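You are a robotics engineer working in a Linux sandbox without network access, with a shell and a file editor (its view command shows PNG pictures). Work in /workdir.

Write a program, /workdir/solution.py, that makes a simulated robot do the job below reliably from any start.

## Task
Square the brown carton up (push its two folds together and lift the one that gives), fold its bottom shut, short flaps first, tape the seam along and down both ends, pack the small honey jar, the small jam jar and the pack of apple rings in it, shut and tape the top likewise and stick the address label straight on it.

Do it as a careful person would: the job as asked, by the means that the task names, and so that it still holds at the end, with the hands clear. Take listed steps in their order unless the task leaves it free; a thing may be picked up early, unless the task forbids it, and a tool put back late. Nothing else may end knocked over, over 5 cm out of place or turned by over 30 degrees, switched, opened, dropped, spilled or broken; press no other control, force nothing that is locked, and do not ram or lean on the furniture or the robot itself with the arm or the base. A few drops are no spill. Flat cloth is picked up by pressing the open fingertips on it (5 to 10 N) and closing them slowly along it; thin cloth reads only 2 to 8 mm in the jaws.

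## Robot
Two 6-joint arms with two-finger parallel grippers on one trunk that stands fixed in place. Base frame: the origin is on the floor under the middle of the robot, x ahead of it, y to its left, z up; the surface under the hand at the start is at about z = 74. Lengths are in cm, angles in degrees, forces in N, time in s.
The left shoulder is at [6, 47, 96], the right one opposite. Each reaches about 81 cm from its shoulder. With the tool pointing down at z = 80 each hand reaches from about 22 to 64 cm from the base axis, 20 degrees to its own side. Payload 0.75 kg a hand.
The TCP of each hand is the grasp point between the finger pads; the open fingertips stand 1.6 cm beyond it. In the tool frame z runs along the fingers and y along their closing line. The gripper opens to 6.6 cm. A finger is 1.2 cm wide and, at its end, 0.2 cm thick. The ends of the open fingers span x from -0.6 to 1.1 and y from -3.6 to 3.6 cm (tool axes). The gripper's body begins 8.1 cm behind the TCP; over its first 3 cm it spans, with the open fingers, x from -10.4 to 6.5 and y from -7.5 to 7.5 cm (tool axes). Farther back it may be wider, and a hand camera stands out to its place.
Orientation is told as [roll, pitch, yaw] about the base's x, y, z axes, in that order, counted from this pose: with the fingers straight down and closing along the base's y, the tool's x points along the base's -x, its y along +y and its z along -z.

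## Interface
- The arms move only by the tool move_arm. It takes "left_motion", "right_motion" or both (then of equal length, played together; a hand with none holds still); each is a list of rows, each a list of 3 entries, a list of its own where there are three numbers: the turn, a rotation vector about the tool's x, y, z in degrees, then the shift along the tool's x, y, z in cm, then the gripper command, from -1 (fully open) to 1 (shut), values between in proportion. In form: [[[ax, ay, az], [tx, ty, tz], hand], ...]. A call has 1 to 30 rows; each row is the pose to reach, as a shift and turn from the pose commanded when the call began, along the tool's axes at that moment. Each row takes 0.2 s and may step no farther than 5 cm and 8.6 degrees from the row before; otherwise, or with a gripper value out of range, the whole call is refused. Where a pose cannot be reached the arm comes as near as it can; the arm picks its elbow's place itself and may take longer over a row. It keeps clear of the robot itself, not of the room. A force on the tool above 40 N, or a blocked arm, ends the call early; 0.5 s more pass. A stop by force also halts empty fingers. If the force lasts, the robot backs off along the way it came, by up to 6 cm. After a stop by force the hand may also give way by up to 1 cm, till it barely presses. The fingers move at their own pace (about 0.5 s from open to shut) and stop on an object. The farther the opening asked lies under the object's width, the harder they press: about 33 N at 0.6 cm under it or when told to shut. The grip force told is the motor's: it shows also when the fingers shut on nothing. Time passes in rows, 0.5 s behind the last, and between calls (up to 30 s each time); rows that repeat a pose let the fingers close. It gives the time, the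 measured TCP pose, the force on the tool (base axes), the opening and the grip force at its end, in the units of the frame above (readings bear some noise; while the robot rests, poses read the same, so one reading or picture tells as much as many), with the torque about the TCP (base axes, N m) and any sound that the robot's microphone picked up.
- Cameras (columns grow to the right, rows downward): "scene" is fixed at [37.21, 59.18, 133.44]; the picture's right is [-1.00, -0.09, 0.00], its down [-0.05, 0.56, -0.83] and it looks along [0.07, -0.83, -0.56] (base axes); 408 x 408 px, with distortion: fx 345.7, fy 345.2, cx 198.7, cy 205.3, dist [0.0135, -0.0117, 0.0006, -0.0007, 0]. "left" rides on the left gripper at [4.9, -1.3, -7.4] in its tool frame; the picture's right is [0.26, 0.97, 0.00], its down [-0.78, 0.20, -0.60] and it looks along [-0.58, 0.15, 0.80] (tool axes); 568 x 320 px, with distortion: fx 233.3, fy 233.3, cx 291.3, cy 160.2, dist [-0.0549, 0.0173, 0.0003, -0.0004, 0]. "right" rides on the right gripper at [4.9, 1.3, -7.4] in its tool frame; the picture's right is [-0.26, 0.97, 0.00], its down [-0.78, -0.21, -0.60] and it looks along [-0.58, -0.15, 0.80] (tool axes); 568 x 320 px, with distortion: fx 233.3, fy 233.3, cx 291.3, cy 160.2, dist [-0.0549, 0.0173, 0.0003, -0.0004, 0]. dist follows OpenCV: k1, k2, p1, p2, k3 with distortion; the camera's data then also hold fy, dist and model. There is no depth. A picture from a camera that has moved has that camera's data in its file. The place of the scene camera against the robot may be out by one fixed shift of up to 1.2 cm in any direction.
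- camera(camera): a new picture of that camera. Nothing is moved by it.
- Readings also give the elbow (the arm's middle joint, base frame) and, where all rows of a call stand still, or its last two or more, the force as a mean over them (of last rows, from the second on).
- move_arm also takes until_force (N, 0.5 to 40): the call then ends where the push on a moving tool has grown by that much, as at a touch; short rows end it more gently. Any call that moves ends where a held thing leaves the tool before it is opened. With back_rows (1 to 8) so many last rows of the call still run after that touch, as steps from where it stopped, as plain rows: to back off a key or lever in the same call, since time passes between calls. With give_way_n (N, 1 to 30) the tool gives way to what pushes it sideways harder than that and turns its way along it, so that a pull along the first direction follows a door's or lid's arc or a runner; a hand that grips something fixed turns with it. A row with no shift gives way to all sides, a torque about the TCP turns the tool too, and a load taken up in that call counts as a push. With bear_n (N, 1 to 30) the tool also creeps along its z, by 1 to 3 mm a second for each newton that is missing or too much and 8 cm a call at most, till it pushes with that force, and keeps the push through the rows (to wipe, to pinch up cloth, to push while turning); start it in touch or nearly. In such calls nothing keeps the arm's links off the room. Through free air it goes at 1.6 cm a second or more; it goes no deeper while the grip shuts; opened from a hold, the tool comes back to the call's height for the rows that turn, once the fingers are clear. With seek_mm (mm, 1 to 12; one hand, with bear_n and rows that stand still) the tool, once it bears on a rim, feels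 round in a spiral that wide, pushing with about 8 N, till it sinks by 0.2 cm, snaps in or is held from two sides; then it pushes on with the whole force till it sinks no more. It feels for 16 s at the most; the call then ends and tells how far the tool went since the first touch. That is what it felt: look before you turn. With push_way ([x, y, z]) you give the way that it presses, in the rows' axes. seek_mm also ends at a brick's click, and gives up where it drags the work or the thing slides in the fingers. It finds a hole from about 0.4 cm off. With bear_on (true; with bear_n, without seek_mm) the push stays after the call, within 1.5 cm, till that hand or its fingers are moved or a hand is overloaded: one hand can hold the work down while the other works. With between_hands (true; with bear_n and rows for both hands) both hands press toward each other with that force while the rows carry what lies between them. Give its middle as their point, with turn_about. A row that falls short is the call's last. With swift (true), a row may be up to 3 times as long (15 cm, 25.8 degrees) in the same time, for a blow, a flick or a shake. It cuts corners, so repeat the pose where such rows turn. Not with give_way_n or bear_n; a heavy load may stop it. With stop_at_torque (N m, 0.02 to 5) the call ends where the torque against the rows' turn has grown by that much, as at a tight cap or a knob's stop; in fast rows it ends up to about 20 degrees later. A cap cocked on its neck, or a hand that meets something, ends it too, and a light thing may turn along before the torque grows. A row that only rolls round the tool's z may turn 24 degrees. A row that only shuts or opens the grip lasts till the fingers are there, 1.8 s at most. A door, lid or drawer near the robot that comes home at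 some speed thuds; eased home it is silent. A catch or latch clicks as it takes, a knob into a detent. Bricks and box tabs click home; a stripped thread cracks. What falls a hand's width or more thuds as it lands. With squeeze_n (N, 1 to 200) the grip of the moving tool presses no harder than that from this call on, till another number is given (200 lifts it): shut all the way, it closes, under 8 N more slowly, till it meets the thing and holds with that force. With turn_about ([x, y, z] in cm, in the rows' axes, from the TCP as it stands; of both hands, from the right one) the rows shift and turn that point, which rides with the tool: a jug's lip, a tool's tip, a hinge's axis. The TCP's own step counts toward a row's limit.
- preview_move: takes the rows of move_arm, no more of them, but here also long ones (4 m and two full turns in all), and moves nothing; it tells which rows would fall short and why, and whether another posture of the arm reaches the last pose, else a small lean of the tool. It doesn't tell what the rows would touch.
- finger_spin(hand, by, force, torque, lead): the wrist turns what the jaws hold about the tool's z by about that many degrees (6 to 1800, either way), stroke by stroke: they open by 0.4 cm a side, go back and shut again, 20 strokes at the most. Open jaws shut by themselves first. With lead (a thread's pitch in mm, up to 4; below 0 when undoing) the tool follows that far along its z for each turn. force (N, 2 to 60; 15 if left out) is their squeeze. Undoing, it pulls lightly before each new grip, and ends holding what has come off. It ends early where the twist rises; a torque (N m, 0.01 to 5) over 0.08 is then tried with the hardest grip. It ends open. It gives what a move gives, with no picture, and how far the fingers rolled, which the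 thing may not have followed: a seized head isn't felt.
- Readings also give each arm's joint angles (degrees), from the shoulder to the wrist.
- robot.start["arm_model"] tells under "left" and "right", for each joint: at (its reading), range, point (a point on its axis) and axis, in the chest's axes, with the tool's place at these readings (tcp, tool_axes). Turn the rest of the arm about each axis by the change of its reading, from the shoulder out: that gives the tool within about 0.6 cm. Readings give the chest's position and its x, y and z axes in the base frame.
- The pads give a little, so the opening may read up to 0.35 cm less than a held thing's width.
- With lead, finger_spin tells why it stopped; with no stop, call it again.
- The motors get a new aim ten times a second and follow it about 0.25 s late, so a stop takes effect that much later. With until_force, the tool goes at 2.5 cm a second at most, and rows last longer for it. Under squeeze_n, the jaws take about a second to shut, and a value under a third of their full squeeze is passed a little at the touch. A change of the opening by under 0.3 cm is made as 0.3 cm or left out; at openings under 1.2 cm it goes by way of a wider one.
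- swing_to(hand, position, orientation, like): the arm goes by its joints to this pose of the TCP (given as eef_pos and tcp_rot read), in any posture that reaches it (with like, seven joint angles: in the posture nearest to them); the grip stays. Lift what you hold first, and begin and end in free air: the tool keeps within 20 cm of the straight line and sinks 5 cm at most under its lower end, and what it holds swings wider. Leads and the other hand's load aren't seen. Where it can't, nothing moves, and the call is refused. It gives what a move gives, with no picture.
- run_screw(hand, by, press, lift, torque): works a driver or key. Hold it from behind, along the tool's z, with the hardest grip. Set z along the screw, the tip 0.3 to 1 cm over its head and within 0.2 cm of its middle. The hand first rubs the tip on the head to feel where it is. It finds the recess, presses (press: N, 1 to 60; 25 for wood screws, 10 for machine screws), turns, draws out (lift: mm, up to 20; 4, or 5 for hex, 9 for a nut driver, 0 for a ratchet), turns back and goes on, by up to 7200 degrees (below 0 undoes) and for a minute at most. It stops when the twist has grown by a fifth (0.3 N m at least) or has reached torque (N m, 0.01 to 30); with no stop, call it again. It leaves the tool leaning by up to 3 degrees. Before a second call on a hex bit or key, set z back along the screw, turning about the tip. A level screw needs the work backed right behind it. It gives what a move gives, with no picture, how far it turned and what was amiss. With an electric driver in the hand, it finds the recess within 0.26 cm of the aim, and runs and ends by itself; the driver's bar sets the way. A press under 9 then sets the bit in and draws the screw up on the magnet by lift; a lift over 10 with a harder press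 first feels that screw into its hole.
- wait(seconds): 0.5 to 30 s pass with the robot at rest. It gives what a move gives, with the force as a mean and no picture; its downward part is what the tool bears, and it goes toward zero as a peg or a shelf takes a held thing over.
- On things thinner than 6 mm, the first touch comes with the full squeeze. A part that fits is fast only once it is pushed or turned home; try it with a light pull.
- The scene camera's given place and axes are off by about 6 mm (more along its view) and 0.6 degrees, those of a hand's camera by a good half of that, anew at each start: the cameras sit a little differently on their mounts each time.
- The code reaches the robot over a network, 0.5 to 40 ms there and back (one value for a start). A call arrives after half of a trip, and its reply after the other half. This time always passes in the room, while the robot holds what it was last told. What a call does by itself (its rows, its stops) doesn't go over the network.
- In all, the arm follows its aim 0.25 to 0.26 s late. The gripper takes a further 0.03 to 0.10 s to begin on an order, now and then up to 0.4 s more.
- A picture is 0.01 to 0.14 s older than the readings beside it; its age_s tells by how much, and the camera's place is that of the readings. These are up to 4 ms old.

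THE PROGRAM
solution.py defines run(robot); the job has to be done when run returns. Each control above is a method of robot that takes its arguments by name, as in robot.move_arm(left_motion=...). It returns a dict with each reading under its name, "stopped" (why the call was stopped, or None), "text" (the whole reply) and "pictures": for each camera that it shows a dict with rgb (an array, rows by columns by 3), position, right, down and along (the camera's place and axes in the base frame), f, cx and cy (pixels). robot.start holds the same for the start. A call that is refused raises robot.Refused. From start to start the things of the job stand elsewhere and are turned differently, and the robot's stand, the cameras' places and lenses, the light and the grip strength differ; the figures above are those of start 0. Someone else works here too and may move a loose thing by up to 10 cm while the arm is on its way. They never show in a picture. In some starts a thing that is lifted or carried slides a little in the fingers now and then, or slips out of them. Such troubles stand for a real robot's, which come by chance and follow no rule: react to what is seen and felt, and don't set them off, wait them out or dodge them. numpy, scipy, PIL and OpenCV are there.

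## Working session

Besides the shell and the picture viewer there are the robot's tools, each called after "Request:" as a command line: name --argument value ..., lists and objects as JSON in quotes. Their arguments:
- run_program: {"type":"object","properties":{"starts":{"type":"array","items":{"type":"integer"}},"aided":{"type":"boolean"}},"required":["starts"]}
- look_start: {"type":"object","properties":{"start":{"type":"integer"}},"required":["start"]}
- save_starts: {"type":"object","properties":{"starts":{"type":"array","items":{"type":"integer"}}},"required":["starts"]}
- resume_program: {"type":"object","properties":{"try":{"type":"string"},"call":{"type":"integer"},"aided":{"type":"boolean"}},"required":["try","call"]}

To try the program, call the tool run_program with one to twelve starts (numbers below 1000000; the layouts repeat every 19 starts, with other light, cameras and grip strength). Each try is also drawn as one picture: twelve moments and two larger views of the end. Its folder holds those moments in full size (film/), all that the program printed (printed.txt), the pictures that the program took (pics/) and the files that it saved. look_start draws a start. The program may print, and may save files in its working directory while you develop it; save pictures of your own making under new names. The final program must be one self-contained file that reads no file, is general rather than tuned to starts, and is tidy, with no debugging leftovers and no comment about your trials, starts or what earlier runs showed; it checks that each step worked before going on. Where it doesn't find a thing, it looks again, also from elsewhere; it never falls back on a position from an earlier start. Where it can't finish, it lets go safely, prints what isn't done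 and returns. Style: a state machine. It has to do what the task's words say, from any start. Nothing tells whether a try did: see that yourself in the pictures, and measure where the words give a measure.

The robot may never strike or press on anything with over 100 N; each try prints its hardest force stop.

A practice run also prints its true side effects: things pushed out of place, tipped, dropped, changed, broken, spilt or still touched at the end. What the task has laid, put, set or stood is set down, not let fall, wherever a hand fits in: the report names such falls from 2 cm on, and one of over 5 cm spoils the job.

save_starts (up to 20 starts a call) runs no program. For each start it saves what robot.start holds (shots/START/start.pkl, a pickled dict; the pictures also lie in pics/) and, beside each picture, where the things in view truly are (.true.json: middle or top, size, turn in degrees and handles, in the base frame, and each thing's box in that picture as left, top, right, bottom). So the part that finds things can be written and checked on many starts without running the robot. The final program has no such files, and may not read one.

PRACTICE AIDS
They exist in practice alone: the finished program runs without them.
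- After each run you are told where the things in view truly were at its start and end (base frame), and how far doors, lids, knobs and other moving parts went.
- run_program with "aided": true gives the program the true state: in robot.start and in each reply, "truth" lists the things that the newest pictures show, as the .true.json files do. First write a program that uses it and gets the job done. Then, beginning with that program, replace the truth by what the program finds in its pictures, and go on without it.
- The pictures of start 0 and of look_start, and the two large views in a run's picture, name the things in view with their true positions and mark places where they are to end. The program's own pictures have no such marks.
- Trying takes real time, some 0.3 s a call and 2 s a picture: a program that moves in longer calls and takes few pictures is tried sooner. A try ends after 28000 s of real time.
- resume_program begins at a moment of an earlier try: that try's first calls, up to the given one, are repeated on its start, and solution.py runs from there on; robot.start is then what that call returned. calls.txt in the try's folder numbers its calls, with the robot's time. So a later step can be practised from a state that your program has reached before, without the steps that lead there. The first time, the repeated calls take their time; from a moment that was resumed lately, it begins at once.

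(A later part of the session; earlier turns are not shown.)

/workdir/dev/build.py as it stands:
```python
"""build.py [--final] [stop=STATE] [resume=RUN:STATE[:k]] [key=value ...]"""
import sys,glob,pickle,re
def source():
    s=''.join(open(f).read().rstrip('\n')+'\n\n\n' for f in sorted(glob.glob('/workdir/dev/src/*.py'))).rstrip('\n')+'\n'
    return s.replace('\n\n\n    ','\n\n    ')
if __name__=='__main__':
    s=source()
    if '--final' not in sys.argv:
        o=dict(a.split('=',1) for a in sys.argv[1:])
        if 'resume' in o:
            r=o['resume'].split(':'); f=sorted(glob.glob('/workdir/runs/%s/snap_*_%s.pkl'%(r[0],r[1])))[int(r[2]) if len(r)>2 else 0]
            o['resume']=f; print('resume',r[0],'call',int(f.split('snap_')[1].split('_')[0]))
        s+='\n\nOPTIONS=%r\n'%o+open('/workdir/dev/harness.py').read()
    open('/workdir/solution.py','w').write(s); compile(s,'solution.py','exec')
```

```bash
cd /workdir; sed -n 1,370p dev/src/g_job.py
```

```text
# ---------------------------------------------------------------- the job

FLAT = grid(np.linspace(-17, 17, 18), np.linspace(-12, 12, 13), [0.5])
GUN_ASIDE = -50  # the y at which the tape gun is out of the flat carton's way
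STEPS = ("the carton is not squared up", "its bottom is not taped shut", "the goods are not all packed", "its top is not taped shut",
         "the label is not stuck on")
MOST_VISITS = collections.defaultdict(lambda: 8, assess=90, recover=16, align=24, choose_good=30, hand_over=12, put_in=12, take_stock=16, fold_short=14, survey=4)


class Job(Bench):
    """The state machine. Each state is a method that returns the name of the next one."""

    def __init__(self, robot):
        super().__init__(robot)
        self.visits = collections.Counter()
        self.spot = None  # where the standing carton is worked on
        self.gun_home = None
        self.gun_held = gun_in_hand(HANGING)
        self.strips = 0  # laid on the side that is up
        self.taped = 0  # sides
        self.good = None  # the one that is being packed
        self.packed = []
        self.doubts = collections.Counter()  # how often each thing has seemed to be gone

    def run(self):
        state = "survey"
        while state != "done":
            state = self.step(state)

    def step(self, state):
        self.visits[state] += 1
        if self.visits[state] > MOST_VISITS[state]:
            print(f"{state}: tried too often")
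            return "give_up"
        try:
            return getattr(self, state)()
        except Exception as trouble:
            print(f"{state}: {trouble}")
            return "recover"

    def assess(self):
        """Look at the carton and choose the step that it needs next."""
        if self.carton is None:
            return "survey"
        if self.gun_home is None or self.lost:
            return "take_stock"
        self.find_carton()
        self.lost = {thing.name for thing in (GUN, FEEDER, *GOODS) if thing.name in self.places and self.doubts[thing.name] < 3 and self.gone(thing)}
        if self.lost:
            self.doubts.update(self.lost)
            return "take_stock"
        if self.lying:
            return "stand_up" if self.carton[3] > 82 else "align"
        upright = on_bottom(self.carton)
        if self.taped > upright:
            return "take_label" if upright else "turn_over"
        packing = upright and len(self.packed) < len(GOODS)
        if self.carton[NEAR_LONG] < 25 and np.any(abs(self.carton[:3] - self.spot) > vec(1.5, 1.5, 5) * (1 if packing else 1.7)):
            return "turn_round"
        if packing:
            return "choose_good"
        if self.carton[SHORTS].min() < 35:
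            return "fold_short"
        if self.carton[FAR_LONG] < 25:
            return "fold_far_long"
        return "fold_near_long" if self.carton[NEAR_LONG] < 25 else "press_shut"

    def recover(self):
        """After a setback: put back what is still held, and draw both hands away."""
        for hand, hold in list(self.holds.items()):
            if not self.holding(hand):
                if hold.what in self.places:
                    self.places[hold.what] = np.r_[self.arms[hand].tool[:2, 3], self.places[hold.what][2:]]
                    self.lost.add(hold.what)
                del self.holds[hand]
            elif hold.what == GUN.name:
                return "return_gun"
            else:
                self.put_back(hand)
        for hand in HANDS:
            self.withdraw(hand)
        if self.perches:
            self.park(*HANDS)
        return "assess"

    def put_back(self, hand):
        """Set what a hand holds down where the hand took it."""
        M, here = self.holds[hand].pose, self.arms[hand].tool
        if distance(here, M)[0] > 3:
            height = max(here[2, 3], M[2, 3] + 8, 102 if self.holds[hand].what in PACKING else 0)
            self.rig.go(hand, shifted(here, Z * (height - here[2, 3])), 0)
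            self.rig.glide(hand, shifted(M, Z * (height - M[2, 3])))
            self.rig.go(hand, shifted(M, 2 * Z))
        self.rig.go(hand, M, 0, step=0.5)
        self.release(hand, self.arms[hand].gap + 3)

    def give_up(self):
        """Let go of everything as gently as can be, and tell what is not done."""
        for hand in HANDS:
            with contextlib.suppress(Trouble):
                if self.holding(hand):
                    self.lay_gun_down() if self.holds[hand].what == GUN.name else self.put_back(hand)
            with contextlib.suppress(Trouble):
                self.withdraw(hand)
        done = (self.carton is not None and not self.lying, self.taped > 0, len(self.packed) == len(GOODS), self.taped > 1, False)
        print("Not finished:", "; ".join(step for step, is_done in zip(STEPS, done) if not is_done))
        return "done"

    # ------------------------------------------------------------ taking stock

    def survey(self):
        """Learn from views of the flat carton what the arms and cameras are off by."""
        self.choose_perches(self.eyes.take("scene"))
        self.park(*HANDS)
        pictures = self.look()
        place = next((place for place in (self.find_flat([picture]) for picture in pictures) if place is not None), None)
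        if place is None:
            raise Trouble("the carton is not found")
        for hand in HANDS:
            pictures += self.views(hand, vec(*place[:2], TABLE), 8)
            self.park(hand)
        pictures.append(self.eyes.take("scene"))
        place, support = self.eyes.calibrate(CARTON, lying_carton, place, pictures)
        if not supported(support) or not supported(support[-1:]):
            raise Trouble("the views of the carton do not agree")
        self.carton = self.before = np.r_[place, 2]
        return "take_stock"

    def take_stock(self):
        """Find the things that have not been seen yet, have fallen or have been moved."""
        at_home = self.gun_home is None or np.array_equal(self.gun_home, self.places[GUN.name])
        for hand, things in (("right", [GUN]), ("left", [FEEDER, BOARD, PACK, HONEY, JAM])):
            wanted = [thing for thing in things if thing.name in self.lost or thing.name not in [*self.places, *self.packed]]
            if wanted:
                self.find_things(wanted, hand)
        if at_home:
            self.gun_home = self.places[GUN.name]
        return "assess"

    # ------------------------------------------------------------ squaring the carton up

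    def squaring_choices(self, C):
        """For the carton lying at C: the room for the right hand, then the best lean of the left one and the best slide."""
        solids = self.solids()
        yield self.room("right", [C @ fold_lift(2), backed(C @ fold_lift(2, 1), 4)], solids, HALF_OPEN), 0
        room, lean = max((min(self.room("left", [C @ fold_stop(2, lean, slide) for slide in (0, -0.7)], solids, HALF_OPEN), 2)
                          - abs(lean - 20) / 40, lean) for lean in (15, 20, 25))
        yield room, lean
        overbent = apply(C, carton_points(lying_carton((0, 0, 0, 135))))
        yield max((min(self.room("left", [C @ fold_stop(corner, lean, slide * ramp(corner, 45, 85)) for corner in (55, 70, 85)], solids, HALF_OPEN),
                       self.room("right", [C @ fold_lift(corner, slide * ramp(corner, 45, 85)) for corner in (15, 30, 70, 135)], solids, HALF_OPEN),
                       clearance(overbent + slide * C[:3, 0], solids), self.best_pinch(C @ pose((slide - 7, 0, 0)))[0], 2) - slide / 40,
                   slide) for slide in (0, 4, 8, 12))

    def best_pinch(self, T):
        """The room and the way for taking the tube that lies at T by a flap."""
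        ways = [[T @ M for M in flap_pinch(turn)] for turn in (0, 15, 30)]
        return max(((min(self.room("right", way, self.solids(), 5.3), 2), way) for way in ways), key=lambda option: option[0])

    def align(self):
        """Slide the flat carton to where both hands have room at its folds."""
        if self.carton[3] > 12 or self.visits["align"] > 5 + 3 * self.visits["square"]:
            return "square"
        C, here, solids = self.frame, self.carton[:3], self.solids()
        columns = [(M, half + 30 * Z, radius) for M, half, radius in solids]
        now = min(clearance(apply(C, FLAT), columns), 0.8)

        def apart(places):
            return 2.5 + 5 * (clearance(np.vstack([apply(planar(*place), FLAT) for place in places]), columns) - now)

        def track(place):
            tracks = ([here + (place - here) * s + bulge * 4 * s * (1 - s) for s in np.linspace(0, 1, 7)] for bulge in grid([0, -3, 3], [0, -2, 2], [0]))
            return max(tracks, key=lambda places: min(apart(places), 2))

        def rooms(place):
            yield apply(planar(*place), grid([-19], [-2, 2], [0]))[:, 0].min() - TABLE_EDGE + 1
            yield apart([place])
            yield from (room for room, _ in self.squaring_choices(planar(*place)))
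            yield apart(track(place))

        places = [here] + [place for place in grid(np.arange(36, 55, 1.5), np.arange(-32, -4, 1.5), range(-120, -29, 6))
                           if np.any(abs(place - here) > (1, 1, 6))]
        target, room = best_of(places, lambda place: 0.02 * np.linalg.norm((place - here) * (1, 1, 0.3)) + 0.7 * (place is not here), rooms, 2)
        if room < 0.8 and self.places[GUN.name][1] > GUN_ASIDE + 5:
            return "clear_gun"
        if target is here:
            return "square"
        contact = apply(C, (2, 0, 2 * CARD))
        ahead, moves = unit((contact - self.arms["right"].shoulder) * (1, 1, 0)), [planar(*place) @ inverse(C) for place in track(target)]
        options = [tip(contact + 0.6 * sin(lean) * Z, leaning(lean, ahead, -ahead)) for lean in (0, 12, 24)]
        M = max(options, key=lambda M: min(self.room("right", [M, moves[-1] @ M], solids), 2))
        way = [D @ M for D in moves]
        pull = way[-1][:3, 3] - M[:3, 3]
        self.approach("right", [backed(M, 9)] + way)
        self.rig.go("right", backed(M, 1.5))
        self.rig.go("right", M, -14 * Z, step=0.5)
        self.rig.go("right", way, -14 * Z + 5 * pull / max(np.linalg.norm(pull), 3), step=1, turn=3, hold=1)
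        self.rig.go("right", [backed(way[-1], 1), backed(way[-1], 9)], 0)
        self.carton = np.r_[target, 2]
        self.park("right")
        return "assess"

    def clear_gun(self):
        """Slide the tape gun aside, out of the carton's way."""
        M = self.grip_gun()
        shift = (GUN_ASIDE - self.places[GUN.name][1]) * Y
        self.rig.go("right", [shifted(M, 0.2 * Z), shifted(M, shift + 0.2 * Z), shifted(M, shift)], step=1, squeeze_n=200)
        self.places[GUN.name] = self.places[GUN.name] + np.r_[shift, 0]
        self.release("right", 4.6)
        self.rig.go("right", shifted(M, shift + 10 * Z))
        self.park("right")
        return "assess"

    def square(self):
        """Push the folds together and lift the right one, with the left hand as a stop."""
        C, start = self.frame, self.carton[3] if self.carton[3] > 8 else 2
        u = C[:3, 0]
        _, lean, slide = (choice for _, choice in self.squaring_choices(C))
        ready = {"left": C @ fold_stop(start, lean, -0.9), "right": C @ fold_lift(start, 1.2)}
        self.travel("left", [backed(ready["left"], 12), ready["left"], C @ fold_stop(85, lean, slide)])
        self.approach("right", [backed(ready["right"], 12), ready["right"], C @ fold_lift(45), C @ fold_lift(138, slide)])
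        self.rig.move({hand: (shifted(backed(M, 0.5), Z), 0, HALF_OPEN) for hand, M in ready.items()})
        self.rig.move({hand: (M, -2 * Z, None) for hand, M in ready.items()}, step=0.5, hold=1, insist=True)
        self.rig.move({"left": (C @ fold_stop(start, lean, 0.1), 2 * u - 2 * Z, None), "right": (C @ fold_lift(start), -5 * u - Z, None)},
                      step=0.4, hold=1, insist=True)
        self.arms["left"].settle()

        def push(corner):
            return np.interp(corner, [8, 17, 24, 32, 45, 75], [19 + 2 * min(self.visits["square"], 4), 15, 11, 8, 6, 4])

        def lift(corners, stops=None, slides=itertools.repeat(0)):
            self.rig.move({"left": (stops, [push(corner) * u / 2 - 2 * Z * (stops is None) for corner in corners], None),
                           "right": ([C @ fold_lift(*stage) for stage in zip(corners, slides)],
                                     [-push(corner) * u - 5 * Z * ramp(corner, 30, 85) for corner in corners], None)}, step=0.4, hold=1, insist=True)
            if abs(self.miss("right") @ u) > 2.5:
                raise Trouble("the carton does not open")

        lift([start])
        C = shifted(C, u * np.clip(self.miss("right") @ u, -2, 1))
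        for corners in ((5, 8, 12), (17, 24, 32, 45)):
            if corners[-1] > start:
                lift([corner for corner in corners if corner > start])
        self.carton[3] = max(start, 45)
        self.confirm_carton(3)
        corners = np.linspace(max(start, 45), 85, 5)
        slides = np.linspace(0, slide, 5)
        stay = self.arms["left"].goal @ inverse(fold_stop(start, lean))
        lift(corners, [stay @ fold_stop(corner, lean, shift) for corner, shift in zip(corners, slides)], slides)
        self.carton += np.r_[slide * u[:2], 0, 85 - self.carton[3]]
        self.confirm_carton(3)
        return "overbend"

    def overbend(self):
        """Bend the tube over so far that it springs back square."""
        C, M = self.arms["right"].goal @ inverse(fold_lift(85)), self.arms["left"].goal
        u = C[:3, 0]
        self.rig.go("right", C @ fold_lift(88), -3 * u - 8 * Z, step=0.5, insist=True)
        self.rig.go("left", [backed(M, 3), shifted(backed(M, 4), 12 * Z), shifted(backed(M, 8), 22 * Z)], 0, insist=True)
        self.rig.go("right", [C @ fold_lift(corner) for corner in (105, 120, 132, 139)], -2 * u - 8 * Z, step=0.5, insist=True)
        self.rig.wait(5)
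        self.rig.go("right", [shifted(C @ fold_lift(corner), u + Z) for corner in (135, 120, 105, 90)] + [backed(C @ fold_lift(85), 12)], 0, step=1.5)
        self.carton[3] = 88
        self.park(*HANDS)
        return "assess"

    def work_spot(self, rim):
        """Where the carton, with its rim at this height, is best folded and taped: x, y and yaw."""
        emptied = GOODS if rim == RIM_ON_BOTTOM else ()
        beside_gun = self.solids((GUN, *emptied))
        solids = beside_gun + GUN.solids(self.gun_home)
        guns = [gun_at(*stage[:3]) for stage in TO_WALL[1:] + UP_WALL[1:] + DOWN_WALL[-2:] + CUT[-1:] + AWAY]
        outline = carton_points(standing_carton(vec(0, 0, 0, rim, 90, 0, 0, 0, 0))) - rim * Z

        def rooms(place):
            F = planar(*place, rim)
            yield clearance(apply(F, outline), self.solids() + solids) - 1
            yield self.room("right", [F @ G @ inverse(self.gun_held) for G in guns], beside_gun, 2.3)
            yield clearance(np.vstack([apply(F @ G, GUN_POINTS) for G in guns]), beside_gun)
            yield self.room("left", [F @ M for M in (long_ramp(1, 0), long_ramp(1, 82), longs_hold(45)[0], longs_hold(90)[0], side_hold(0.6))], solids)
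            yield self.room("right", [F @ M for M in (short_hook(1, 0), short_hook(-1, 0), short_hook(-1, 104), long_ramp(-1, 0), long_ramp(-1, 82))], solids)
            if rim == RIM_ON_FLAPS:
                yield min(self.room(hand, [F @ pose((0, 0, -6)) @ corner_grip(end, 47, away) for away in (0, 4)], solids)
                          for hand, end in zip(HANDS, (-1, 1)))

        places = grid(np.arange(36, 45), np.arange(-26, -7), range(-66, -33, 4))
        return best_of(places, lambda place: 0.03 * np.linalg.norm((place - (39, -17, -50)) * (1, 1, 0.3)), rooms, 2)

    def stand_up(self):
        """Take the tube by a bottom flap and stand it bottom up."""
        C, corner = self.frame, self.carton[3]
        _, way = self.best_pinch(C @ pose((14 * cos(corner) - 7, 0, 14 * sin(corner) - 14)))
        M = way[-1]
        middle = C @ pose((7 * cos(corner) - 7, 0, CARD + 7 * sin(corner)))
        self.spot, _ = self.work_spot(RIM_ON_FLAPS)
        held = inverse(middle) @ M
        lifted = [shifted(M, 5 * Z), shifted(about(M[:3, 3], C[:3, 0], -20) @ M, 13 * Z)]
        down = planar(*self.spot, TABLE + 11.9) @ pose(R=rx(-90)) @ held
        self.approach("right", way + lifted + self.arms["right"].glide_way(lifted[-1], shifted(down, 7 * Z)))
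        self.rig.go("right", way, jaws=5.3, step=1.5, turn=4)
        self.grip("right", "carton", 200, 0.05, 0.8)
        self.rig.go("right", lifted, step=1.5, turn=4)
        self.rig.glide("right", shifted(down, 7 * Z))
        self.rig.go("right", shifted(down, 2 * Z))
        self.rig.go("right", down, step=0.5)
        self.carton = np.r_[self.spot, RIM_ON_FLAPS, 180 - corner, np.zeros(4)]
        self.release("right", 4.5)
        self.rig.go("right", shifted(down, 9 * Z))
        self.park("right")
        return "assess"

    # ------------------------------------------------------------ shutting one side

    def fold_short(self):
        """Hook a short flap that still stands and bend it well over."""
        F, end, angles = self.frame, 1 if self.carton[FAR_SHORT] < 35 else -1, np.linspace(0, 104, 18)
        way = [F @ short_hook(end, angle) for angle in angles]
        self.approach("right", [shifted(way[0], 6 * Z)] + way[::6])
        self.rig.go("right", shifted(way[0], Z), jaws=0, hold=1)
        self.rig.go("right", way[0], -9 * Z, step=0.5)
        self.rig.go("right", way, [-Z * np.interp(angle, [10, 55, 85], [10, 9, 3]) - 2 * end * cos(angle) * F[:3, 0] for angle in angles], step=0.5)
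        self.rig.wait(3)
        self.rig.go("right", shifted(way[-1], 13 * Z), 0)
        self.carton[FAR_SHORT if end > 0 else NEAR_SHORT] = 55
        self.park("right")
        return "assess"

    def wedge(self, hand, side):
        """Lay a hand across a long flap and wedge that inward. Returns the way back."""
        F, angles = self.frame, np.linspace(0, 82, 21)
        way = [F @ long_ramp(side, angle) for angle in angles]
        back = -way[0][:3, 2]
        self.travel(hand, [shifted(way[0], 4 * back + 6 * Z)] + way[::5])
        if hand == "right":
            self.confirm_carton()
        self.rig.go(hand, shifted(way[0], 1.2 * Z), jaws=0, hold=1)
        self.rig.go(hand, way[0], -8 * Z, step=0.5)
        self.rig.go(hand, way, [-Z * np.interp(angle, [30, 70], [11, 6]) - 2 * side * cos(angle) * F[:3, 1] for angle in angles], step=0.5)
        self.carton[SHORTS] = 84
        self.carton[FAR_LONG if side > 0 else NEAR_LONG] = 46
        return [shifted(way[i], 1.5 * Z) for i in (16, 12, 8)] + [shifted(way[8], 7 * back + 7 * Z)]

    def fold_far_long(self):
        """Hold both short flaps down with the right hand and fold the far long one over them with the left."""
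        F = self.frame
        self.approach("right", [F @ shorts_hold(12), F @ shorts_hold(0)])
        self.rig.go("right", F @ shorts_hold(5))
        self.rig.go("right", F @ shorts_hold(-0.1, -4.6), -5 * Z, step=0.5)
        back = self.wedge("left", 1)
        self.rig.go("right", [F @ shorts_hold(10, -3), F @ shorts_hold(14, 4)], 0)
        self.rig.wait(4)
        self.rig.go("left", back, 0, step=1.5)
        self.park(*HANDS)
        return "assess"

    def fold_near_long(self):
        back = self.wedge("right", -1)
        self.rig.wait(4)
        self.rig.go("right", back, 0, step=1.5)
        self.park("right")
        return "assess"

    def press_shut(self):
        """Press both long flaps flat with the left hand, which stays on them."""
        F = self.frame
        angles = (45, 55, 65, 75, 90)
        way, openings = zip(*((F @ M, opening) for M, opening in map(longs_hold, angles)))
        self.approach("left", [shifted(way[0], 8 * Z), way[-1], F @ side_hold(0.6)])
        self.rig.go("left", shifted(way[0], 1.5 * Z))
        self.rig.go("left", way[0], -8 * Z, step=0.5)
        self.rig.go("left", way, [-Z * np.interp(angle, [45, 90], [9, 19]) for angle in angles], openings, step=0.4, hold=1)
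```

```bash
cd /workdir; sed -n 371,720p dev/src/g_job.py
```

```text
        self.carton[LONGS + SHORTS] = 90
        self.find_carton()
        if self.miss("left")[2] > 1 or self.carton[LONGS].min() < 75:
            raise Trouble("the flaps do not lie flat")
        return "take_gun"

    def grip_gun(self):
        """Grip the lying gun by its handle, close to the roll."""
        arm = self.arms["right"]

        def grip_pose():
            q = arm.solve(planar(*self.places[GUN.name]) @ pose(2.9 * Z) @ GUN_GRIP, None if self.perched("right") else arm.q)
            return arm.forward(np.r_[q[:5], np.clip(q[5] - arm.offset[5], -171, 171) + arm.offset[5]])

        self.park("right")
        M = grip_pose()
        self.travel("right", [backed(M, 10), M])
        self.close_look(GUN, "right")
        M = grip_pose()
        self.rig.go("right", [backed(M, 6), M], jaws=4.6, step=1.5)
        self.grip("right", GUN.name, 15, 1.7, 2.9)
        return M

    def take_gun(self):
        """Lift the gun; it swings down between the fingertips until its handle rests against the hand."""
        M = self.grip_gun()
        ahead = M[:3, 0]
        top = shifted(M, 25 * Z + 6 * ahead)
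        self.rig.go("right", [shifted(M, 13 * Z + 4 * ahead), top], 3 * Z, step=1)
        self.rig.go("right", about(top[:3, 3], np.cross(Z, ahead), -25) @ top)
        self.rig.go("right", hold=6, squeeze_n=200)
        self.gun_held = gun_in_hand(HANGING)
        self.rig.glide("right", self.frame @ gun_at(17, 8, 0) @ inverse(self.gun_held))
        self.check_grip("right")
        return "tape"

    def see_gun(self):
        """Renew how the gun sits in the hand."""
        pictures, M = [self.eyes.take("scene"), self.eyes.take("right")], self.arms["right"].tool
        seat, _, support = fit(GUN.parts, lambda seat: [M @ gun_in_hand(seat) @ pose(-2.9 * Z)] * len(GUN.parts), HANGING,
                               (8, 1.5, 0.3, 1, 1.5), pictures, reaches=(40, 25, 16, 10, 8, 6))
        if not supported(support[-1:]):
            raise Trouble("the tape gun does not hang as it should")
        self.gun_held = gun_in_hand(seat)

    def roll(self, stages, step=0.5, **options):
        """Take the gun through some stages of its stroke."""
        F, poses, loads = self.frame, [], []
        for u, z, tilt, along, up in stages:
            G = F @ gun_at(u, z, tilt)
            M, push = G @ inverse(self.gun_held), F[:3, :3] @ (along, 0, up)
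            torque = np.cross(apply(G, NOSE) - M[:3, 3], push) + np.cross(apply(G, 2 * X) - M[:3, 3], 3 * Z)
            poses.append(M)
            loads.append(np.r_[push + 3 * Z, torque / 100])
        self.rig.go("right", poses, loads, step=step, turn=4, **options)

    def roller(self):
        return apply(inverse(self.frame) @ self.arms["right"].tool @ self.gun_held, NOSE)

    def tape(self):
        """Run the tape up the far end, along the seam and down the near end, and cut it."""
        F = self.frame
        self.roll(TO_WALL[:1], 1.5)
        self.see_gun()
        self.roll(TO_WALL, 1.5)
        self.strips += 1
        self.roll(ON_WALL, 0.4, hold=3)
        wall = self.roller()[0]
        self.roll(UP_WALL)
        for z in (1.3, 2, 2.7):
            self.roll([(11.3, z, -65, -5, 4)])
            if self.roller()[0] < wall - 0.65:
                break
        self.roll(ONTO_TOP)
        self.rig.go("left", shifted(self.arms["left"].goal, 4 * Z), 0, step=1)
        self.rig.go("left", [F @ side_hold(4), F @ side_hold(1.2)], jaws=0)
        self.rig.go("left", F @ side_hold(0.6), -16 * Z, step=0.5)
        self.roll(ALONG_TOP)
        self.roll(DOWN_WALL, 0.3)
        self.roll(CUT)
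        self.roll(AWAY, 1.5)
        return "return_gun"

    def lay_gun_down(self):
        """Set the gun's nose down and lay the gun back where it lay at first."""
        M, angles = planar(*self.gun_home) @ inverse(planar(*self.places[GUN.name])) @ self.holds["right"].pose, np.arange(56, -1, -8)
        way = [shifted(M, M[:3, 0] * (19.7 - 19.7 * cos(angle) + 2.9 * sin(angle)) + Z * (19.7 * sin(angle) + 2.9 * cos(angle) - 2.9)) for angle in angles]
        self.rig.glide("right", shifted(way[0], 6 * Z), force=3 * Z)
        self.rig.go("right", way, [Z * angle / 20 for angle in angles], step=1)
        self.places[GUN.name] = self.gun_home
        self.release("right", 4.6)
        self.rig.go("right", backed(M, 10))

    def return_gun(self):
        """Take both hands off the carton and put the gun back."""
        F, M, (u, w, z) = self.frame, self.arms["right"].tool, self.roller()
        beside = abs(u) < 20 and abs(w) < 10
        if beside and z < 6:
            away = 3 * np.sign(u) * F[:3, 0] * (z < 0.5)
            self.rig.go("right", [shifted(M, away), shifted(M, away + (7 - z) * Z)], 3 * Z, step=1.5)
        self.withdraw("left")
        self.park("left")
        if beside:
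            self.roll([(max(u, -10), 10, 0, 0, 0), (18, 10, 0, 0, 0)], 2.5)
        self.lay_gun_down()
        self.park("right")
        return "check_tape"

    def check_tape(self):
        """See whether the tape lies all along the seam and down both ends; if not, another strip is laid."""
        if self.strips:
            self.find_carton()
            self.pictures += self.views("right", apply(self.frame, (10, 0, 0)), 1, (30, 40), self.frame[:3, 0])
            self.park("right")
            seen = self.tape_seen() > 0.07
            if seen.all() or self.strips > 1 and seen[2:-2].all():
                self.taped, self.strips = self.taped + 1, 0
            else:
                print("check_tape: the tape is incomplete")
                self.before[LONGS] = 46
        return "assess"

    # ------------------------------------------------------------ turning the carton over

    def turn_over(self):
        """Take the carton by two opposite edges and roll it half a turn about that diagonal."""
        start = self.frame @ pose(-6 * Z)
        self.spot, _ = self.work_spot(RIM_ON_BOTTOM)
        solids, ends = self.solids(), dict(zip(HANDS, (-1, 1)))

        def carton(x, y, yaw, z, roll):
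            return pose((x, y, z), rz(yaw) @ from_rotvec(unit(X - Y) * roll))

        def rooms(place):
            B = carton(*place, TABLE + 6.1, 180)
            yield clearance(apply(B, grid([-10.4, 0, 10.4], [-7.4, 0, 7.4], [0, 6])), solids) - 1
            yield min(self.room(hand, [B @ corner_grip(end, -47, away) for away in (0, 4)], solids) for hand, end in ends.items())

        landing, _ = best_of(grid(np.arange(36, 45), np.arange(-26, -7), range(-60, -19, 5)),
                             lambda place: 0.03 * np.linalg.norm((place - (*self.spot[:2], -35)) * (1, 1, 0.3)), rooms, 2)

        def carry(stages, **options):
            self.rig.move({hand: ([B @ corner_grip(end, pitch) for B, pitch in stages], [-12 * end * B[:3, :3] @ unit((10.35, -7.35, 0)) for B, _ in stages], None)
                           for hand, end in ends.items()}, insist=True, **options)

        aloft = [(carton(39, -15, -45, 98, roll), 0) for roll in range(0, 181, 30)]
        for hand, end in ends.items():
            self.travel(hand, [shifted(start @ corner_grip(end, 47, 4), 10 * Z), start @ corner_grip(end, 47)] + [B @ corner_grip(end, 0) for B, _ in aloft[::3]])
        self.confirm_carton()
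        self.rig.move({hand: (start @ corner_grip(end, 47, 4), 0, OPEN) for hand, end in ends.items()})
        self.rig.move({hand: (start @ corner_grip(end, 47), 0, OPEN) for hand, end in ends.items()}, step=1)
        self.carton = np.r_[landing - (0, 0, 90), RIM_ON_BOTTOM, 90, np.zeros(4)]
        carry([(start, 47)], hold=1)
        carry([(shifted(start, 5 * Z), 40), aloft[0]], step=1.5, turn=5)
        carry(aloft)
        down = carton(*landing, TABLE + 6.1, 180)
        carry([(shifted(down, 7 * Z), -40), (shifted(down, 2 * Z), -47)], step=1.5, turn=5)
        carry([(shifted(down, -0.5 * Z), -47)], step=0.5)
        self.rig.move({hand: (None, 0, None) for hand in HANDS})
        self.rig.move({hand: ([down @ corner_grip(end, -47, 4), shifted(down @ corner_grip(end, -47, 5), 14 * Z)], 0, None) for hand, end in ends.items()})
        self.park(*HANDS)
        return "assess"

    def turn_round(self):
        """Take the standing carton by a long flap and bring it to the spot where it is worked on."""
        here = self.carton[:3]
        held = tip(vec(0, -7.175 + 4 * sin(self.carton[NEAR_LONG]), 4), aim(-Z, X))
        way = [planar(*(here + (self.spot - here) * s), self.carton[3]) @ held for s in np.linspace(0, 1, 5)]
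        self.approach("right", [backed(way[0], 9)] + way)
        self.rig.go("right", way[0], jaws=5.3)
        self.grip("right", "carton", 200, 0.05, 0.8)
        self.rig.go("right", [shifted(M, 0.3 * Z) for M in way] + way[-1:], step=1.5, turn=4)
        self.carton[:3] = self.spot
        self.release("right", 4.3)
        self.rig.go("right", backed(way[-1], 9))
        self.park("right")
        return "assess"

    # ------------------------------------------------------------ packing

    def best_grasp(self, hand, thing, place, lean, solids):
        """The best pose in which a hand takes a thing that stands at a place, and the room that it leaves."""
        top, outward = vec(*place[:2], place[3] + PACKING[thing.name].height), heading(place[:2] - self.arms[hand].shoulder[:2])

        def taking(yaw):
            return grasp(top, yaw, lean, 3 if hand == "left" else 2.2)

        yaw, room = best_of(place[2] + vec(0, 180) if thing is PACK else range(-180, 180, 15), lambda yaw: abs(wrap(yaw - outward)) / 900,
                            lambda yaw: [self.room(hand, [taking(yaw), backed(taking(yaw), 4)], solids)], 1.5)
        return taking(yaw), room

    def around(self, thing):
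        return self.solids([thing]) + self.carton_solids()

    def choose_good(self):
        """Take the first of the goods that the right hand reaches or can be handed."""
        for self.good in (thing for thing in GOODS if thing.name not in self.packed):
            if self.best_grasp("right", self.good, self.places[self.good.name], PACKING[self.good.name].lean, self.around(self.good))[1] > 0.6:
                return "put_in"
            if self.relay(self.good)[-1] > 0.3:
                return "hand_over"
        raise Trouble("there is no room to hand the goods over")

    def pick(self, hand, thing, M, onward):
        """Grip one of the goods in a pose that is corrected from close by."""
        good = PACKING[thing.name]
        self.travel(hand, [backed(M, 9), M] + onward)
        M = self.close_look(thing, hand) @ M
        self.rig.go(hand, [backed(M, 5), M], step=1.5)
        self.grip(hand, thing.name, good.squeeze, good.width - 0.8, good.width + 0.6)
        return M

    def relay(self, thing):
        """How the left hand best moves a thing into the right hand's reach: the spot, both poses, and the room left."""
        good, board = PACKING[thing.name], inverse(planar(*self.places[BOARD.name]))
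        solids, beside_board = self.around(thing), self.solids([thing, BOARD]) + self.carton_solids()
        picks = {lean: self.best_grasp("left", thing, self.places[thing.name], lean, solids) for lean in (0, -12, 12, -24, 24, -34, 34)}
        outline = np.vstack([part.points[::4] for part in thing.parts])
        spots = []
        for place in grid(np.arange(29.5, 48, 1.5), np.arange(-14, 12, 1.5), range(-90, 90, 20) if thing is PACK else [0]):
            beyond = (abs(apply(board @ planar(*place), outline)[:, :2]) - (5, 10)).max(1)
            if beyond.max() < 0.5 or beyond.min() > 0.8:
                spots.append(np.r_[place, thing.foot if beyond.max() < 0.5 else TABLE])

        def placing(spot):
            return max(((lean, *self.best_grasp("left", thing, spot, lean, solids)) for lean in picks if picks[lean][1] > 0),
                       key=lambda option: min(option[2], picks[option[0]][1]) - abs(option[0]) / 100, default=(0, None, -9))

        def rooms(spot):
            points = apply(planar(*spot), outline)
            yield min(points[:, 0].min() - TABLE_EDGE + 1.5, clearance(points, beside_board))
            yield self.best_grasp("right", thing, spot, good.lean, solids)[1] - 0.1
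            lean, _, room = placing(spot)
            yield min(room, picks[lean][1])

        spot, room = best_of(spots, lambda spot: np.hypot(spot[0] - 34, spot[1]) / 40, rooms, 1.3)
        lean, N, _ = placing(spot)
        return spot, picks[lean][0], N, room

    def hand_over(self):
        """Bring the chosen thing, with the left hand, to where the right hand reaches it."""
        thing = self.good
        spot, M, N, _ = self.relay(thing)
        M = self.pick("left", thing, M, self.arms["left"].glide_way(shifted(M, 9 * Z), shifted(N, 9 * Z)) + [N])
        self.rig.go("left", shifted(M, 9 * Z), 1.5 * Z)
        self.rig.glide("left", shifted(N, 9 * Z))
        self.rig.go("left", shifted(N, 1.5 * Z))
        self.rig.go("left", shifted(N, -0.3 * Z), 0, step=0.5)
        self.check_grip("left")
        self.places[thing.name] = spot
        self.release("left", OPEN)
        self.rig.go("left", backed(N, 9))
        self.park("left")
        return "assess"

    def put_in(self):
        """Stand the chosen thing in the carton with the right hand."""
        thing = self.good
        good, F, arm = PACKING[thing.name], self.frame, self.arms["right"]
        M, _ = self.best_grasp("right", thing, self.places[thing.name], good.lean, self.around(thing))
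        inside = F @ packed_grasp(good)
        above = F @ grasp(vec(good.u / 2, good.w / 2, 9.5 + good.height), good.yaw + 90, good.lean, 2.2)

        def lifted(M):
            return [about(M[:3, 3] + height * Z, np.cross(M[:3, 3] - arm.shoulder, Z), tilt) @ shifted(M, height * Z) for height, tilt in ((6, 0), (19, 18))]

        M = self.pick("right", thing, M, lifted(M) + arm.glide_way(lifted(M)[-1], above) + [inside])
        self.rig.go("right", lifted(M), 1.5 * Z)
        self.rig.glide("right", above)
        self.confirm_carton()
        self.rig.go("right", [blend(shifted(above, -12 * Z), shifted(inside, 6 * Z), 0.7), shifted(inside, 2 * Z)], step=1.5)
        self.rig.go("right", shifted(inside, -0.3 * Z), 0, step=0.5)
        self.check_grip("right")
        self.packed.append(thing.name)
        del self.places[thing.name]
        self.release("right", arm.gap + 1.2)
        self.rig.go("right", [backed(inside, 4), backed(inside, 15)], step=1.5)
        self.park("right")
        return "assess"

    # ------------------------------------------------------------ labelling

    def take_label(self):
        """Pinch the label's free end and draw it off the feeder."""
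        self.find_things([FEEDER], "left")
        L = planar(*self.places[FEEDER.name]) @ pose(7.5 * Z, rz(90))
        M, N, back = L @ LABEL_PINCH, self.frame @ LABEL_SPOT @ LABEL_PINCH, -L[:3, 0]
        self.travel("left", [shifted(M, 5 * back + 2 * Z), M, shifted(N, 8 * Z), N])
        self.rig.go("left", shifted(M, 4 * back), jaws=3, hold=1)
        self.rig.go("left", M, step=0.7, hold=1)
        self.rig.go("left", jaws=0, hold=6)
        self.rig.go("left", [shifted(M, 4 * back + Z), shifted(M, 9 * back + 2 * Z)], step=0.5)
        self.rig.go("left", shifted(M, 9 * back + 12 * Z))
        self.rig.glide("left", shifted(N, 9 * Z))
        return "stick_label"

    def see_label(self):
        """How the label has shifted and turned between the left fingertips."""
        pinch = self.arms["left"].tool @ inverse(LABEL_PINCH) @ pose(-3.3 * X)
        seat, _, support = fit(LABEL, lambda seat: [pinch @ pose((*seat[:2], 0), rz(seat[2]) @ ry(seat[3])) @ pose(3.3 * X)], (0, 0, 0, 30),
                               (0.7, 0.7, 6, 8), self.pictures, reaches=(9, 6, 4, 3, 3))
        return pose(-3.3 * X) @ planar(*seat[:3], 0) @ pose(3.3 * X) if supported(support) else np.eye(4)

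    def stick_label(self):
        """Lay the label on the top, far end first, and press it down."""
        self.find_carton()
        target = self.frame @ LABEL_SPOT
        N, ahead = target @ inverse(self.see_label()) @ LABEL_PINCH, target[:3, 0]
        self.rig.go("left", [shifted(N, height * Z + ahead * (8.1 - np.sqrt(8.1 ** 2 - min(height, 3.5) ** 2))) for height in (6, 4, 2.5, 1.2, 0.3)], step=0.5)
        self.travel("right", [target @ label_press(1, 5), target @ label_press(-4, 0)])
        self.rig.go("right", target @ label_press(1, 1), jaws=3, hold=1)
        self.dab(target, [3.8, 2.2, 0.6])
        self.rig.go("left", jaws=1.5, hold=2)
        self.rig.go("left", shifted(N, 0.3 * Z - 4 * ahead), step=0.5)
        self.rig.go("left", shifted(N, 8 * Z - 9 * ahead))
        self.park("left")
        self.dab(target, [-1, -2.5, -4])
        self.withdraw("right")
        self.park("right")
        return "check_label"

    def dab(self, target, spots):
        """Press the right fingertips on some spots of the label, and leave them on the last."""
        stages = [stage for x in spots for stage in ((x, 1, 0), (x, 0, 0), (x, 0, 6), (x, 0, 6), (x, 0, 0), (x, 1, 0))][:-2]
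        M = self.arms["right"].goal
        self.rig.go("right", [shifted(M, Z)] + [target @ label_press(x, height) for x, height, _ in stages], [0 * Z] + [-push * Z for *_, push in stages], step=0.8)

    def check_label(self):
        self.find_carton()
        place, _, support = fit(LABEL, lambda place: [self.frame @ LABEL_SPOT @ planar(*place, 0)], (0, 0, 0), (2, 2, 8), self.pictures)
        if not supported(support):
            raise Trouble("the label is not on the carton")
        print(f"Done. The label lies {abs(place[2]):.0f} degrees off the seam's direction.")
        return "done"


def run(robot):
    Job(robot).run()
```

```bash
cd /workdir; cat dev/brief.py | head -50; cat dev/vlib.py | head -120; cat dev/harness.py | head -120
```

```text
"""brief.py RUN [starts]: condensed full.txt"""
import sys,glob,re
run=sys.argv[1]; want=sys.argv[2].split(',') if len(sys.argv)>2 and sys.argv[2]!='all' else None; N=int(sys.argv[3]) if len(sys.argv)>3 else 999
for d in sorted(glob.glob('/workdir/runs/%s_start*'%run),key=lambda d:int(d.split('start')[1])):
    st=d.split('start')[1]
    if want and st not in want: continue
    out=[]; seen=set()
    try: lines=open(d+'/full.txt').read().splitlines()
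    except OSError: lines=open(d+'/printed.txt').read().splitlines()
    for l in lines:
        l=l.strip()
        if l.startswith('at ['):
            if 'BUG' not in l: l='@'+'/'.join('%s:%s'%x for x in re.findall(r"'(\w+)', (\d+)",l)[:2])
        if l.startswith('moved') and ('inside top' in l or 'brown carton' in l): continue
        m=re.match(r'(\d+) (\d+m) (\w+)>(\w+)(.*)',l)
        if m:
            n,t,a,b,rest=m.groups()
            if a=='assess': l='%s%s'%(n,rest.replace(' true',''))
            elif rest: l='%s %s%s'%(n,a,rest)
            else: l=a
            if a in('recover','choose_good') and b!='recover' and not rest: continue
        if l.startswith('>>'):
            if l[:60] in seen: l='>>same'
            seen.add(l[:60]); l=l[:110]
        out.append(l)
    print('==',st,'(L%d)'%(int(st)%19),t if lines and m else '',' | '.join(out[:N]))
import sys,glob,pickle,json,os,time,warnings; warnings.simplefilter('ignore')
sys.path.insert(0,'/workdir/dev')
import build as _b; _s=_b.source(); open('/tmp/src.py','w').write(_s); exec(compile(_s,'/tmp/src.py','exec'))
np.set_printoptions(precision=2,suppress=True,linewidth=170)
import lib as L
def loadlog(r): return pickle.load(open(glob.glob('/workdir/runs/%s*/log.pkl'%r)[0],'rb'))
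def alltruth(log):
    d={}
    for e in log:
        for t in e['reply'].get('truth',[]): d[t['name']]=t
    return d
class TB:
    def __init__(s,tr): s.truth=list(tr.values()) if isinstance(tr,dict) else tr
def draw(p,parts,places,s=2,reach=3):
    im=cv2.resize(np.clip(255*(p.rgb[...,::-1]/255)**.8,0,255).astype('uint8'),None,fx=s,fy=s,interpolation=cv2.INTER_CUBIC)
    e=find_edges(p,parts,places,reach)
    for t,n,o,c,v in zip(e['target'],e['normals'],e['offset'],e['clarity'],e['open_view']):
        q=(t-n*o+.5)*s-.5; cv2.circle(im,(int(round(q[0])),int(round(q[1]))),1,(0,255,0) if c>.3 and abs(o)<2 else (0,0,255) if v else (255,128,0),-1)
    return im
def sheet(ims,c,name='a'):
    H=max(i.shape[0] for i in ims); W=max(i.shape[1] for i in ims)
    ims=[np.pad(i,((0,H-i.shape[0]),(0,W-i.shape[1]),(0,0))) for i in ims]; ims+=[ims[0]*0]*(-len(ims)%c)
    cv2.imwrite('/workdir/view/%s.png'%name,np.vstack([np.hstack(ims[i:i+c]) for i in range(0,len(ims),c)]))
PAL=dict(dark=(60,60,60),card=(40,90,150),orange=(0,140,255),red=(0,0,255),yellow=(0,255,255),green=(0,200,0),blue=(255,80,0),cream=(170,255,200),pale=(255,255,255),slate=(110,110,110))
def classes(p):
    im=np.full(p.rgb.shape,(128,0,128),float)
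    for n in('pale','slate','dark','card','cream','orange','red','yellow','green','blue'):
        a=p.maps[n][...,None]; im=im*(1-a)+a*np.array(PAL[n])
    return im.astype('uint8')
class Replay:
    """feeds logged pictures (old Bot logs) through Eyes"""
    def __init__(s,st):
        s.start=pickle.load(open('/workdir/shots/%d/start.pkl'%st,'rb')); s.arms={h:Arm(h,s.start) for h in HANDS}; s.robot=s; s.eyes=Eyes(s)
    def camera(s,camera): return s.e['reply']
    def wait(s,t): pass
    def pic(s,e):
        s.e=e
        for a in s.arms.values(): a.read(e['last'])
        return s.eyes.take(e['cam'])
TRUE={'tape gun':'red tape gun','honey jar':'small honey jar','jam jar':'small jam jar','pack of apple rings':'pack of apple rings','board':'farm goods board','label feeder':'address label'}
def true_place(th,tr):
    t=tr.get(TRUE[th.name])
    return None if t is None else vec(*t['centre'][:2],t['yaw'],74 if th is FEEDER else t['foot_top_z'][0])
def load053(st):
    log=loadlog('053_start%d'%st); tr=alltruth(log); B,th=L.box_truth(TB(tr)); true=vec(B[0,3],B[1,3],heading(B[:3,0]))
    R=Replay(st); P=[R.pic(e) for i,e in enumerate(log) if e['kind']=='pic' and (e.get('tag')=='all' or log[i-1]['kind']=='wait')]
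    y,sup=R.eyes.calibrate(CARTON,lying_carton,true,P)
    return R,P,tr,y,true
def snaps(run,state): return [pickle.load(open(f,'rb')) for f in sorted(glob.glob('/workdir/runs/%s*/snap_*_%s.pkl'%(run,state)))]
class Log:
    """Log('054_start0'): job as at the given snapshot, and the logged pictures through its eyes"""
    Refused=KeyError
    def __init__(s,run,state='*',k=-1):
        s.log=loadlog(run+'/' if False else run) if '/' in run else pickle.load(open('/workdir/runs/%s/log.pkl'%run,'rb'))
        f=sorted(glob.glob('/workdir/runs/%s/snap_*_%s.pkl'%(run,state)))[k]; s.snap=snap=pickle.load(open(f,'rb')); s.start=snap['start']
        s.dir='/workdir/runs/%s/'%run; s.job=job=Job(s); restore(job,snap); job.rig.wait=lambda t:None
        s.tr=snap['seen']
    def camera(s,camera):
        r=s.e['reply']
        return dict(r,pictures={camera:dict(r['pictures'][camera],rgb=cv2.imread(s.dir+s.e['file'])[...,::-1])}) if 'file' in s.e else r
    def pic(s,e):
        if not isinstance(e,dict): e=[x for x in s.log if x['n']==e][0]
        s.e=e
        for a in s.job.arms.values(): a.read(e['last'])
        p=s.job.eyes.take(e['cam']); p.n=e['n']; p.truth=e['reply'].get('truth'); p.who=e['who']; return p
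    def pics(s,state=None,a=0,b=99999): return [s.pic(e) for e in s.log if e['kind']=='pic' and (state is None or e['state']==state) and a<=e['n']<=b]
exec(open('/workdir/dev/report.py').read())
import pickle,sys,time,copy,traceback,warnings; warnings.simplefilter('ignore')
sys.path.insert(0,'/workdir/dev')
import lib as L
cv2.setNumThreads(1)
_print=print; _full=open('full.txt','w')
def say(*a): _print(*a,file=_full,flush=True)
def print(*a,**k):
    e=sys.exc_info()
    if e[0]: say('   at',[(x.name,x.lineno) for x in traceback.extract_tb(e[2])][1:6],'' if issubclass(e[0],Trouble) else 'BUG %r'%e[1])
    say('>>',*a)
    if 'quiet' not in OPTIONS: _print(str(a[0])[:100])
np.set_printoptions(precision=1,suppress=True,linewidth=170)
class Proxy:
    def __init__(s,robot,n=0):
        s.r=robot; s.start=robot.start; s.Refused=robot.Refused; s.n=n; s.log=[]; s.truth=robot.start.get('truth',[]); s.seen={}; s.fresh={}; s.last=robot.start; s.state=''; s.heard=''
    def __getattr__(s,name):
        def f(**k):
            s.n+=1
            try: r=getattr(s.r,name)(**k)
            except s.Refused as e: say('  !!',s.n,name,'refused',str(e)[:150]); raise
            if 'clock' in r: s.last=r
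            if 'truth' in r:
                s.truth=r['truth']
                if name=='camera':
                    for t in s.truth:
                        o=s.seen.get(t['name'])
                        if o and 'centre' in t and not t['name'].endswith(('flap','wall','apple','top')) and np.linalg.norm(np.subtract(o['centre'],t['centre']))>1.5: say('     moved',s.n,t['name'],f0(o['centre']),f0(t['centre']),t.get('yaw'),t.get('tilt',''))
                    s.seen.update({t['name']:t for t in s.truth}); s.fresh.update({t['name']:t for t in s.truth})
            if name in('move_arm','swing_to'): s.fresh={}
            fr=sys._getframe(1); who=[]
            while fr:
                if isinstance(fr.f_locals.get('self'),Job) and fr.f_code.co_name not in('step','g'): who.append('%s:%d'%(fr.f_code.co_name,fr.f_lineno))
                fr=fr.f_back
            e=dict(kind='pic' if name=='camera' else name,n=s.n,t=time.time(),reply={a:b for a,b in r.items() if a not in('text','pictures')},last={a:b for a,b in s.last.items() if a not in('text','pictures','truth')},who=who,state=s.state,cam=k.get('camera'))
            if name!='camera': e['reply'].pop('truth',0)
            else:
                d=r['pictures'][k['camera']]; e['file']='p%03d_%s_%s.png'%(s.n,k['camera'],s.state); cv2.imwrite(e['file'],d['rgb'][...,::-1]); e['reply']['pictures']={k['camera']:{a:b for a,b in d.items() if a!='rgb'}}
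            e['goal']={h:a.goal for h,a in s.job.arms.items()}; e['load']={h:a.load for h,a in s.job.arms.items()}
            if len(s.log): s.log[-1].update(goal=e['goal'],load=e['load'],tool={h:a.tool for h,a in s.job.arms.items()})
            s.log.append(e)
            x=[l for l in r.get('text','').split('\n') if l.startswith(('stopped','heard')) or 'out of reach' in l]
            s.heard+=''.join(w.strip()[0] for l in x if l.startswith('heard') for w in l[6:].split(',') if w.strip() in('rip','snap'))+('.' if s.state=='tape' and name=='move_arm' else '')
            x=[l for l in x if not re.fullmatch(r'heard: (rip|snap|, )*',l)]
            if x: say('  !!',s.n,who[-1] if who else '',re.sub(r' \(the readings.*|the force on the tool passed its limit|stopped in ','',' | '.join(x))[:130])
            return r
        return f
def snapshot(job):
    return dict(job={k:v for k,v in vars(job).items() if k not in('rig','arms','eyes','pictures','visits','good')},visits=dict(job.visits),good=job.good and job.good.name,holds={h:tuple(v) for h,v in job.holds.items()},
        arms={h:vars(a) for h,a in job.arms.items()},eyes={k:v for k,v in vars(job.eyes).items() if k not in('rig','arms')},seen=job.rig.robot.seen)
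exec(open('/workdir/dev/report.py').read())
def run(robot):
    snap=pickle.load(open(OPTIONS['resume'],'rb')) if 'resume' in OPTIONS else None
    px=Proxy(robot,snap['n'] if snap else 0); state='survey'
    if snap: px.start=snap['start']; px.seen=snap['seen']
    job=px.job=Job(px); hook_job(job,px); t0=time.time()
    if snap: restore(job,snap); state=OPTIONS.get('goto',snap['state']); px.last=snap['last']
    else: pickle.dump(px.start,open('start.pkl','wb'))
    def dump():
        d=snapshot(job); d['job'].pop('holds'); pickle.dump(dict(d,n=px.n,state=state,start=dict(px.start,pictures={k:dict(v,rgb=None) for k,v in px.start['pictures'].items()}),last={a:b for a,b in px.last.items() if a!='pictures'}),open('snap_%04d_%s.pkl'%(px.n,state),'wb'))
        pickle.dump(px.log,open('log.pkl','wb'))
    try:
        if 'exp' in OPTIONS:
            exec(open('/workdir/'+OPTIONS['exp']).read(),globals()); px.state='exp'; state=experiment(job,px) or 'done'
        while state not in('done',OPTIONS.get('stop')):
            if time.time()-t0>60*float(OPTIONS.get('minutes',75)): print('OUT OF TIME'); break
            dump(); px.state=state; new=job.step(state)
            try: report(job,px,state,new,time.time()-t0)
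            except Exception: traceback.print_exc(file=_full)
            state=new
    except Exception as e: print('CRASH',px.n,state,repr(e)[:90])
    finally: dump()
```

```bash
cd /workdir; python3 dev/brief.py 069 32 | grep -v "moved " | cut -c1-220 | head -70
```

```text
== 32 (L13) 50m 76 survey off(0.1 -0.0 -0.5) | @take_stock:1460/find_things:1295 | >> take_stock: not found: label feeder, board, pack of apple rings, jam jar | 144 take_stock ERR honey(-0.4 -0.5 0.0) | 144 | @take_stock
```

```bash
cd /workdir; grep -v "moved " runs/069_start32/full.txt | cut -c1-200 | head -40; ls runs/069_start32 | head -80 | tr '\n' ' '
```

```text
76 2m survey>take_stock off(0.1 -0.0 -0.5)
   at [('take_stock', 1460), ('find_things', 1295)] 
>> take_stock: not found: label feeder, board, pack of apple rings, jam jar
144 6m take_stock>recover ERR honey(-0.4 -0.5 0.0)
144 6m recover>assess
144 6m assess>take_stock
   at [('take_stock', 1460), ('find_things', 1295)] 
>> take_stock: not found: label feeder, board, pack of apple rings, jam jar
201 9m take_stock>recover ERR honey(-0.4 -0.5 0.0)
201 9m recover>assess
201 9m assess>take_stock
   at [('take_stock', 1460), ('find_things', 1295)] 
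>> take_stock: not found: label feeder, board, pack of apple rings, jam jar
259 12m take_stock>recover ERR honey(-0.4 -0.5 0.0)
259 12m recover>assess
259 12m assess>take_stock
   at [('take_stock', 1460), ('find_things', 1295)] 
>> take_stock: not found: label feeder, board, pack of apple rings, jam jar
315 14m take_stock>recover ERR honey(-0.4 -0.5 0.0)
315 14m recover>assess
315 14m assess>take_stock
   at [('take_stock', 1460), ('find_things', 1295)] 
>> take_stock: not found: label feeder, board, pack of apple rings, jam jar
371 17m take_stock>recover ERR honey(-0.4 -0.5 0.0)
371 17m recover>assess
371 17m assess>take_stock
   at [('take_stock', 1460), ('find_things', 1295)] 
>> take_stock: not found: label feeder, board, pack of apple rings, jam jar
427 20m take_stock>recover ERR honey(-0.4 -0.5 0.0)
427 20m recover>assess
427 20m assess>take_stock
   at [('take_stock', 1460), ('find_things', 1295)] 
>> take_stock: not found: label feeder, board, pack of apple rings, jam jar
482 23m take_stock>recover ERR honey(-0.4 -0.5 0.0)
482 23m recover>assess
482 23m assess>take_stock
   at [('take_stock', 1460), ('find_things', 1295)] 
>> take_stock: not found: label feeder, board, pack of apple rings, jam jar
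538 26m take_stock>recover ERR honey(-0.4 -0.5 0.0)
538 26m recover>assess
calls.txt film film.png full.txt log.pkl p001_scene_survey.png p005_scene_survey.png p007_left_survey.png p009_right_survey.png p013_left_survey.png p017_left_survey.png p020_left_survey.png p024_left_survey.png p027_left_survey.png p030_left_survey.png p033_left_survey.png p036_left_survey.png p043_right_survey.png p050_right_survey.png p055_right_survey.png p058_right_survey.png p062_right_survey.png p066_right_survey.png p070_right_survey.png p073_right_survey.png p076_scene_survey.png p077_scene_take_stock.png p081_right_take_stock.png p085_right_take_stock.png p089_right_take_stock.png p093_right_take_stock.png p095_scene_take_stock.png p099_left_take_stock.png p103_left_take_stock.png p107_left_take_stock.png p111_left_take_stock.png p114_scene_take_stock.png p117_left_take_stock.png p121_left_take_stock.png p125_left_take_stock.png p128_left_take_stock.png p130_scene_take_stock.png p133_left_take_stock.png p136_left_take_stock.png p139_left_take_stock.png p142_left_take_stock.png p145_scene_take_stock.png p148_left_take_stock.png p152_left_take_stock.png p156_left_take_stock.png p160_left_take_stock.png p163_scene_take_stock.png p168_left_take_stock.png p172_left_take_stock.png p176_left_take_stock.png p180_left_take_stock.png p183_scene_take_stock.png p187_left_take_stock.png p191_left_take_stock.png p195_left_take_stock.png p199_left_take_stock.png p202_scene_take_stock.png p207_left_take_stock.png p212_left_take_stock.png p216_left_take_stock.png p220_left_take_stock.png p223_scene_take_stock.png p227_left_take_stock.png p231_left_take_stock.png p234_left_take_stock.png p238_left_take_stock.png p241_scene_take_stock.png p246_left_take_stock.png p250_left_take_stock.png p253_left_take_stock.png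 p257_left_take_stock.png p260_scene_take_stock.png p264_left_take_stock.png p269_left_take_stock.png p273_left_take_stock.png 
```

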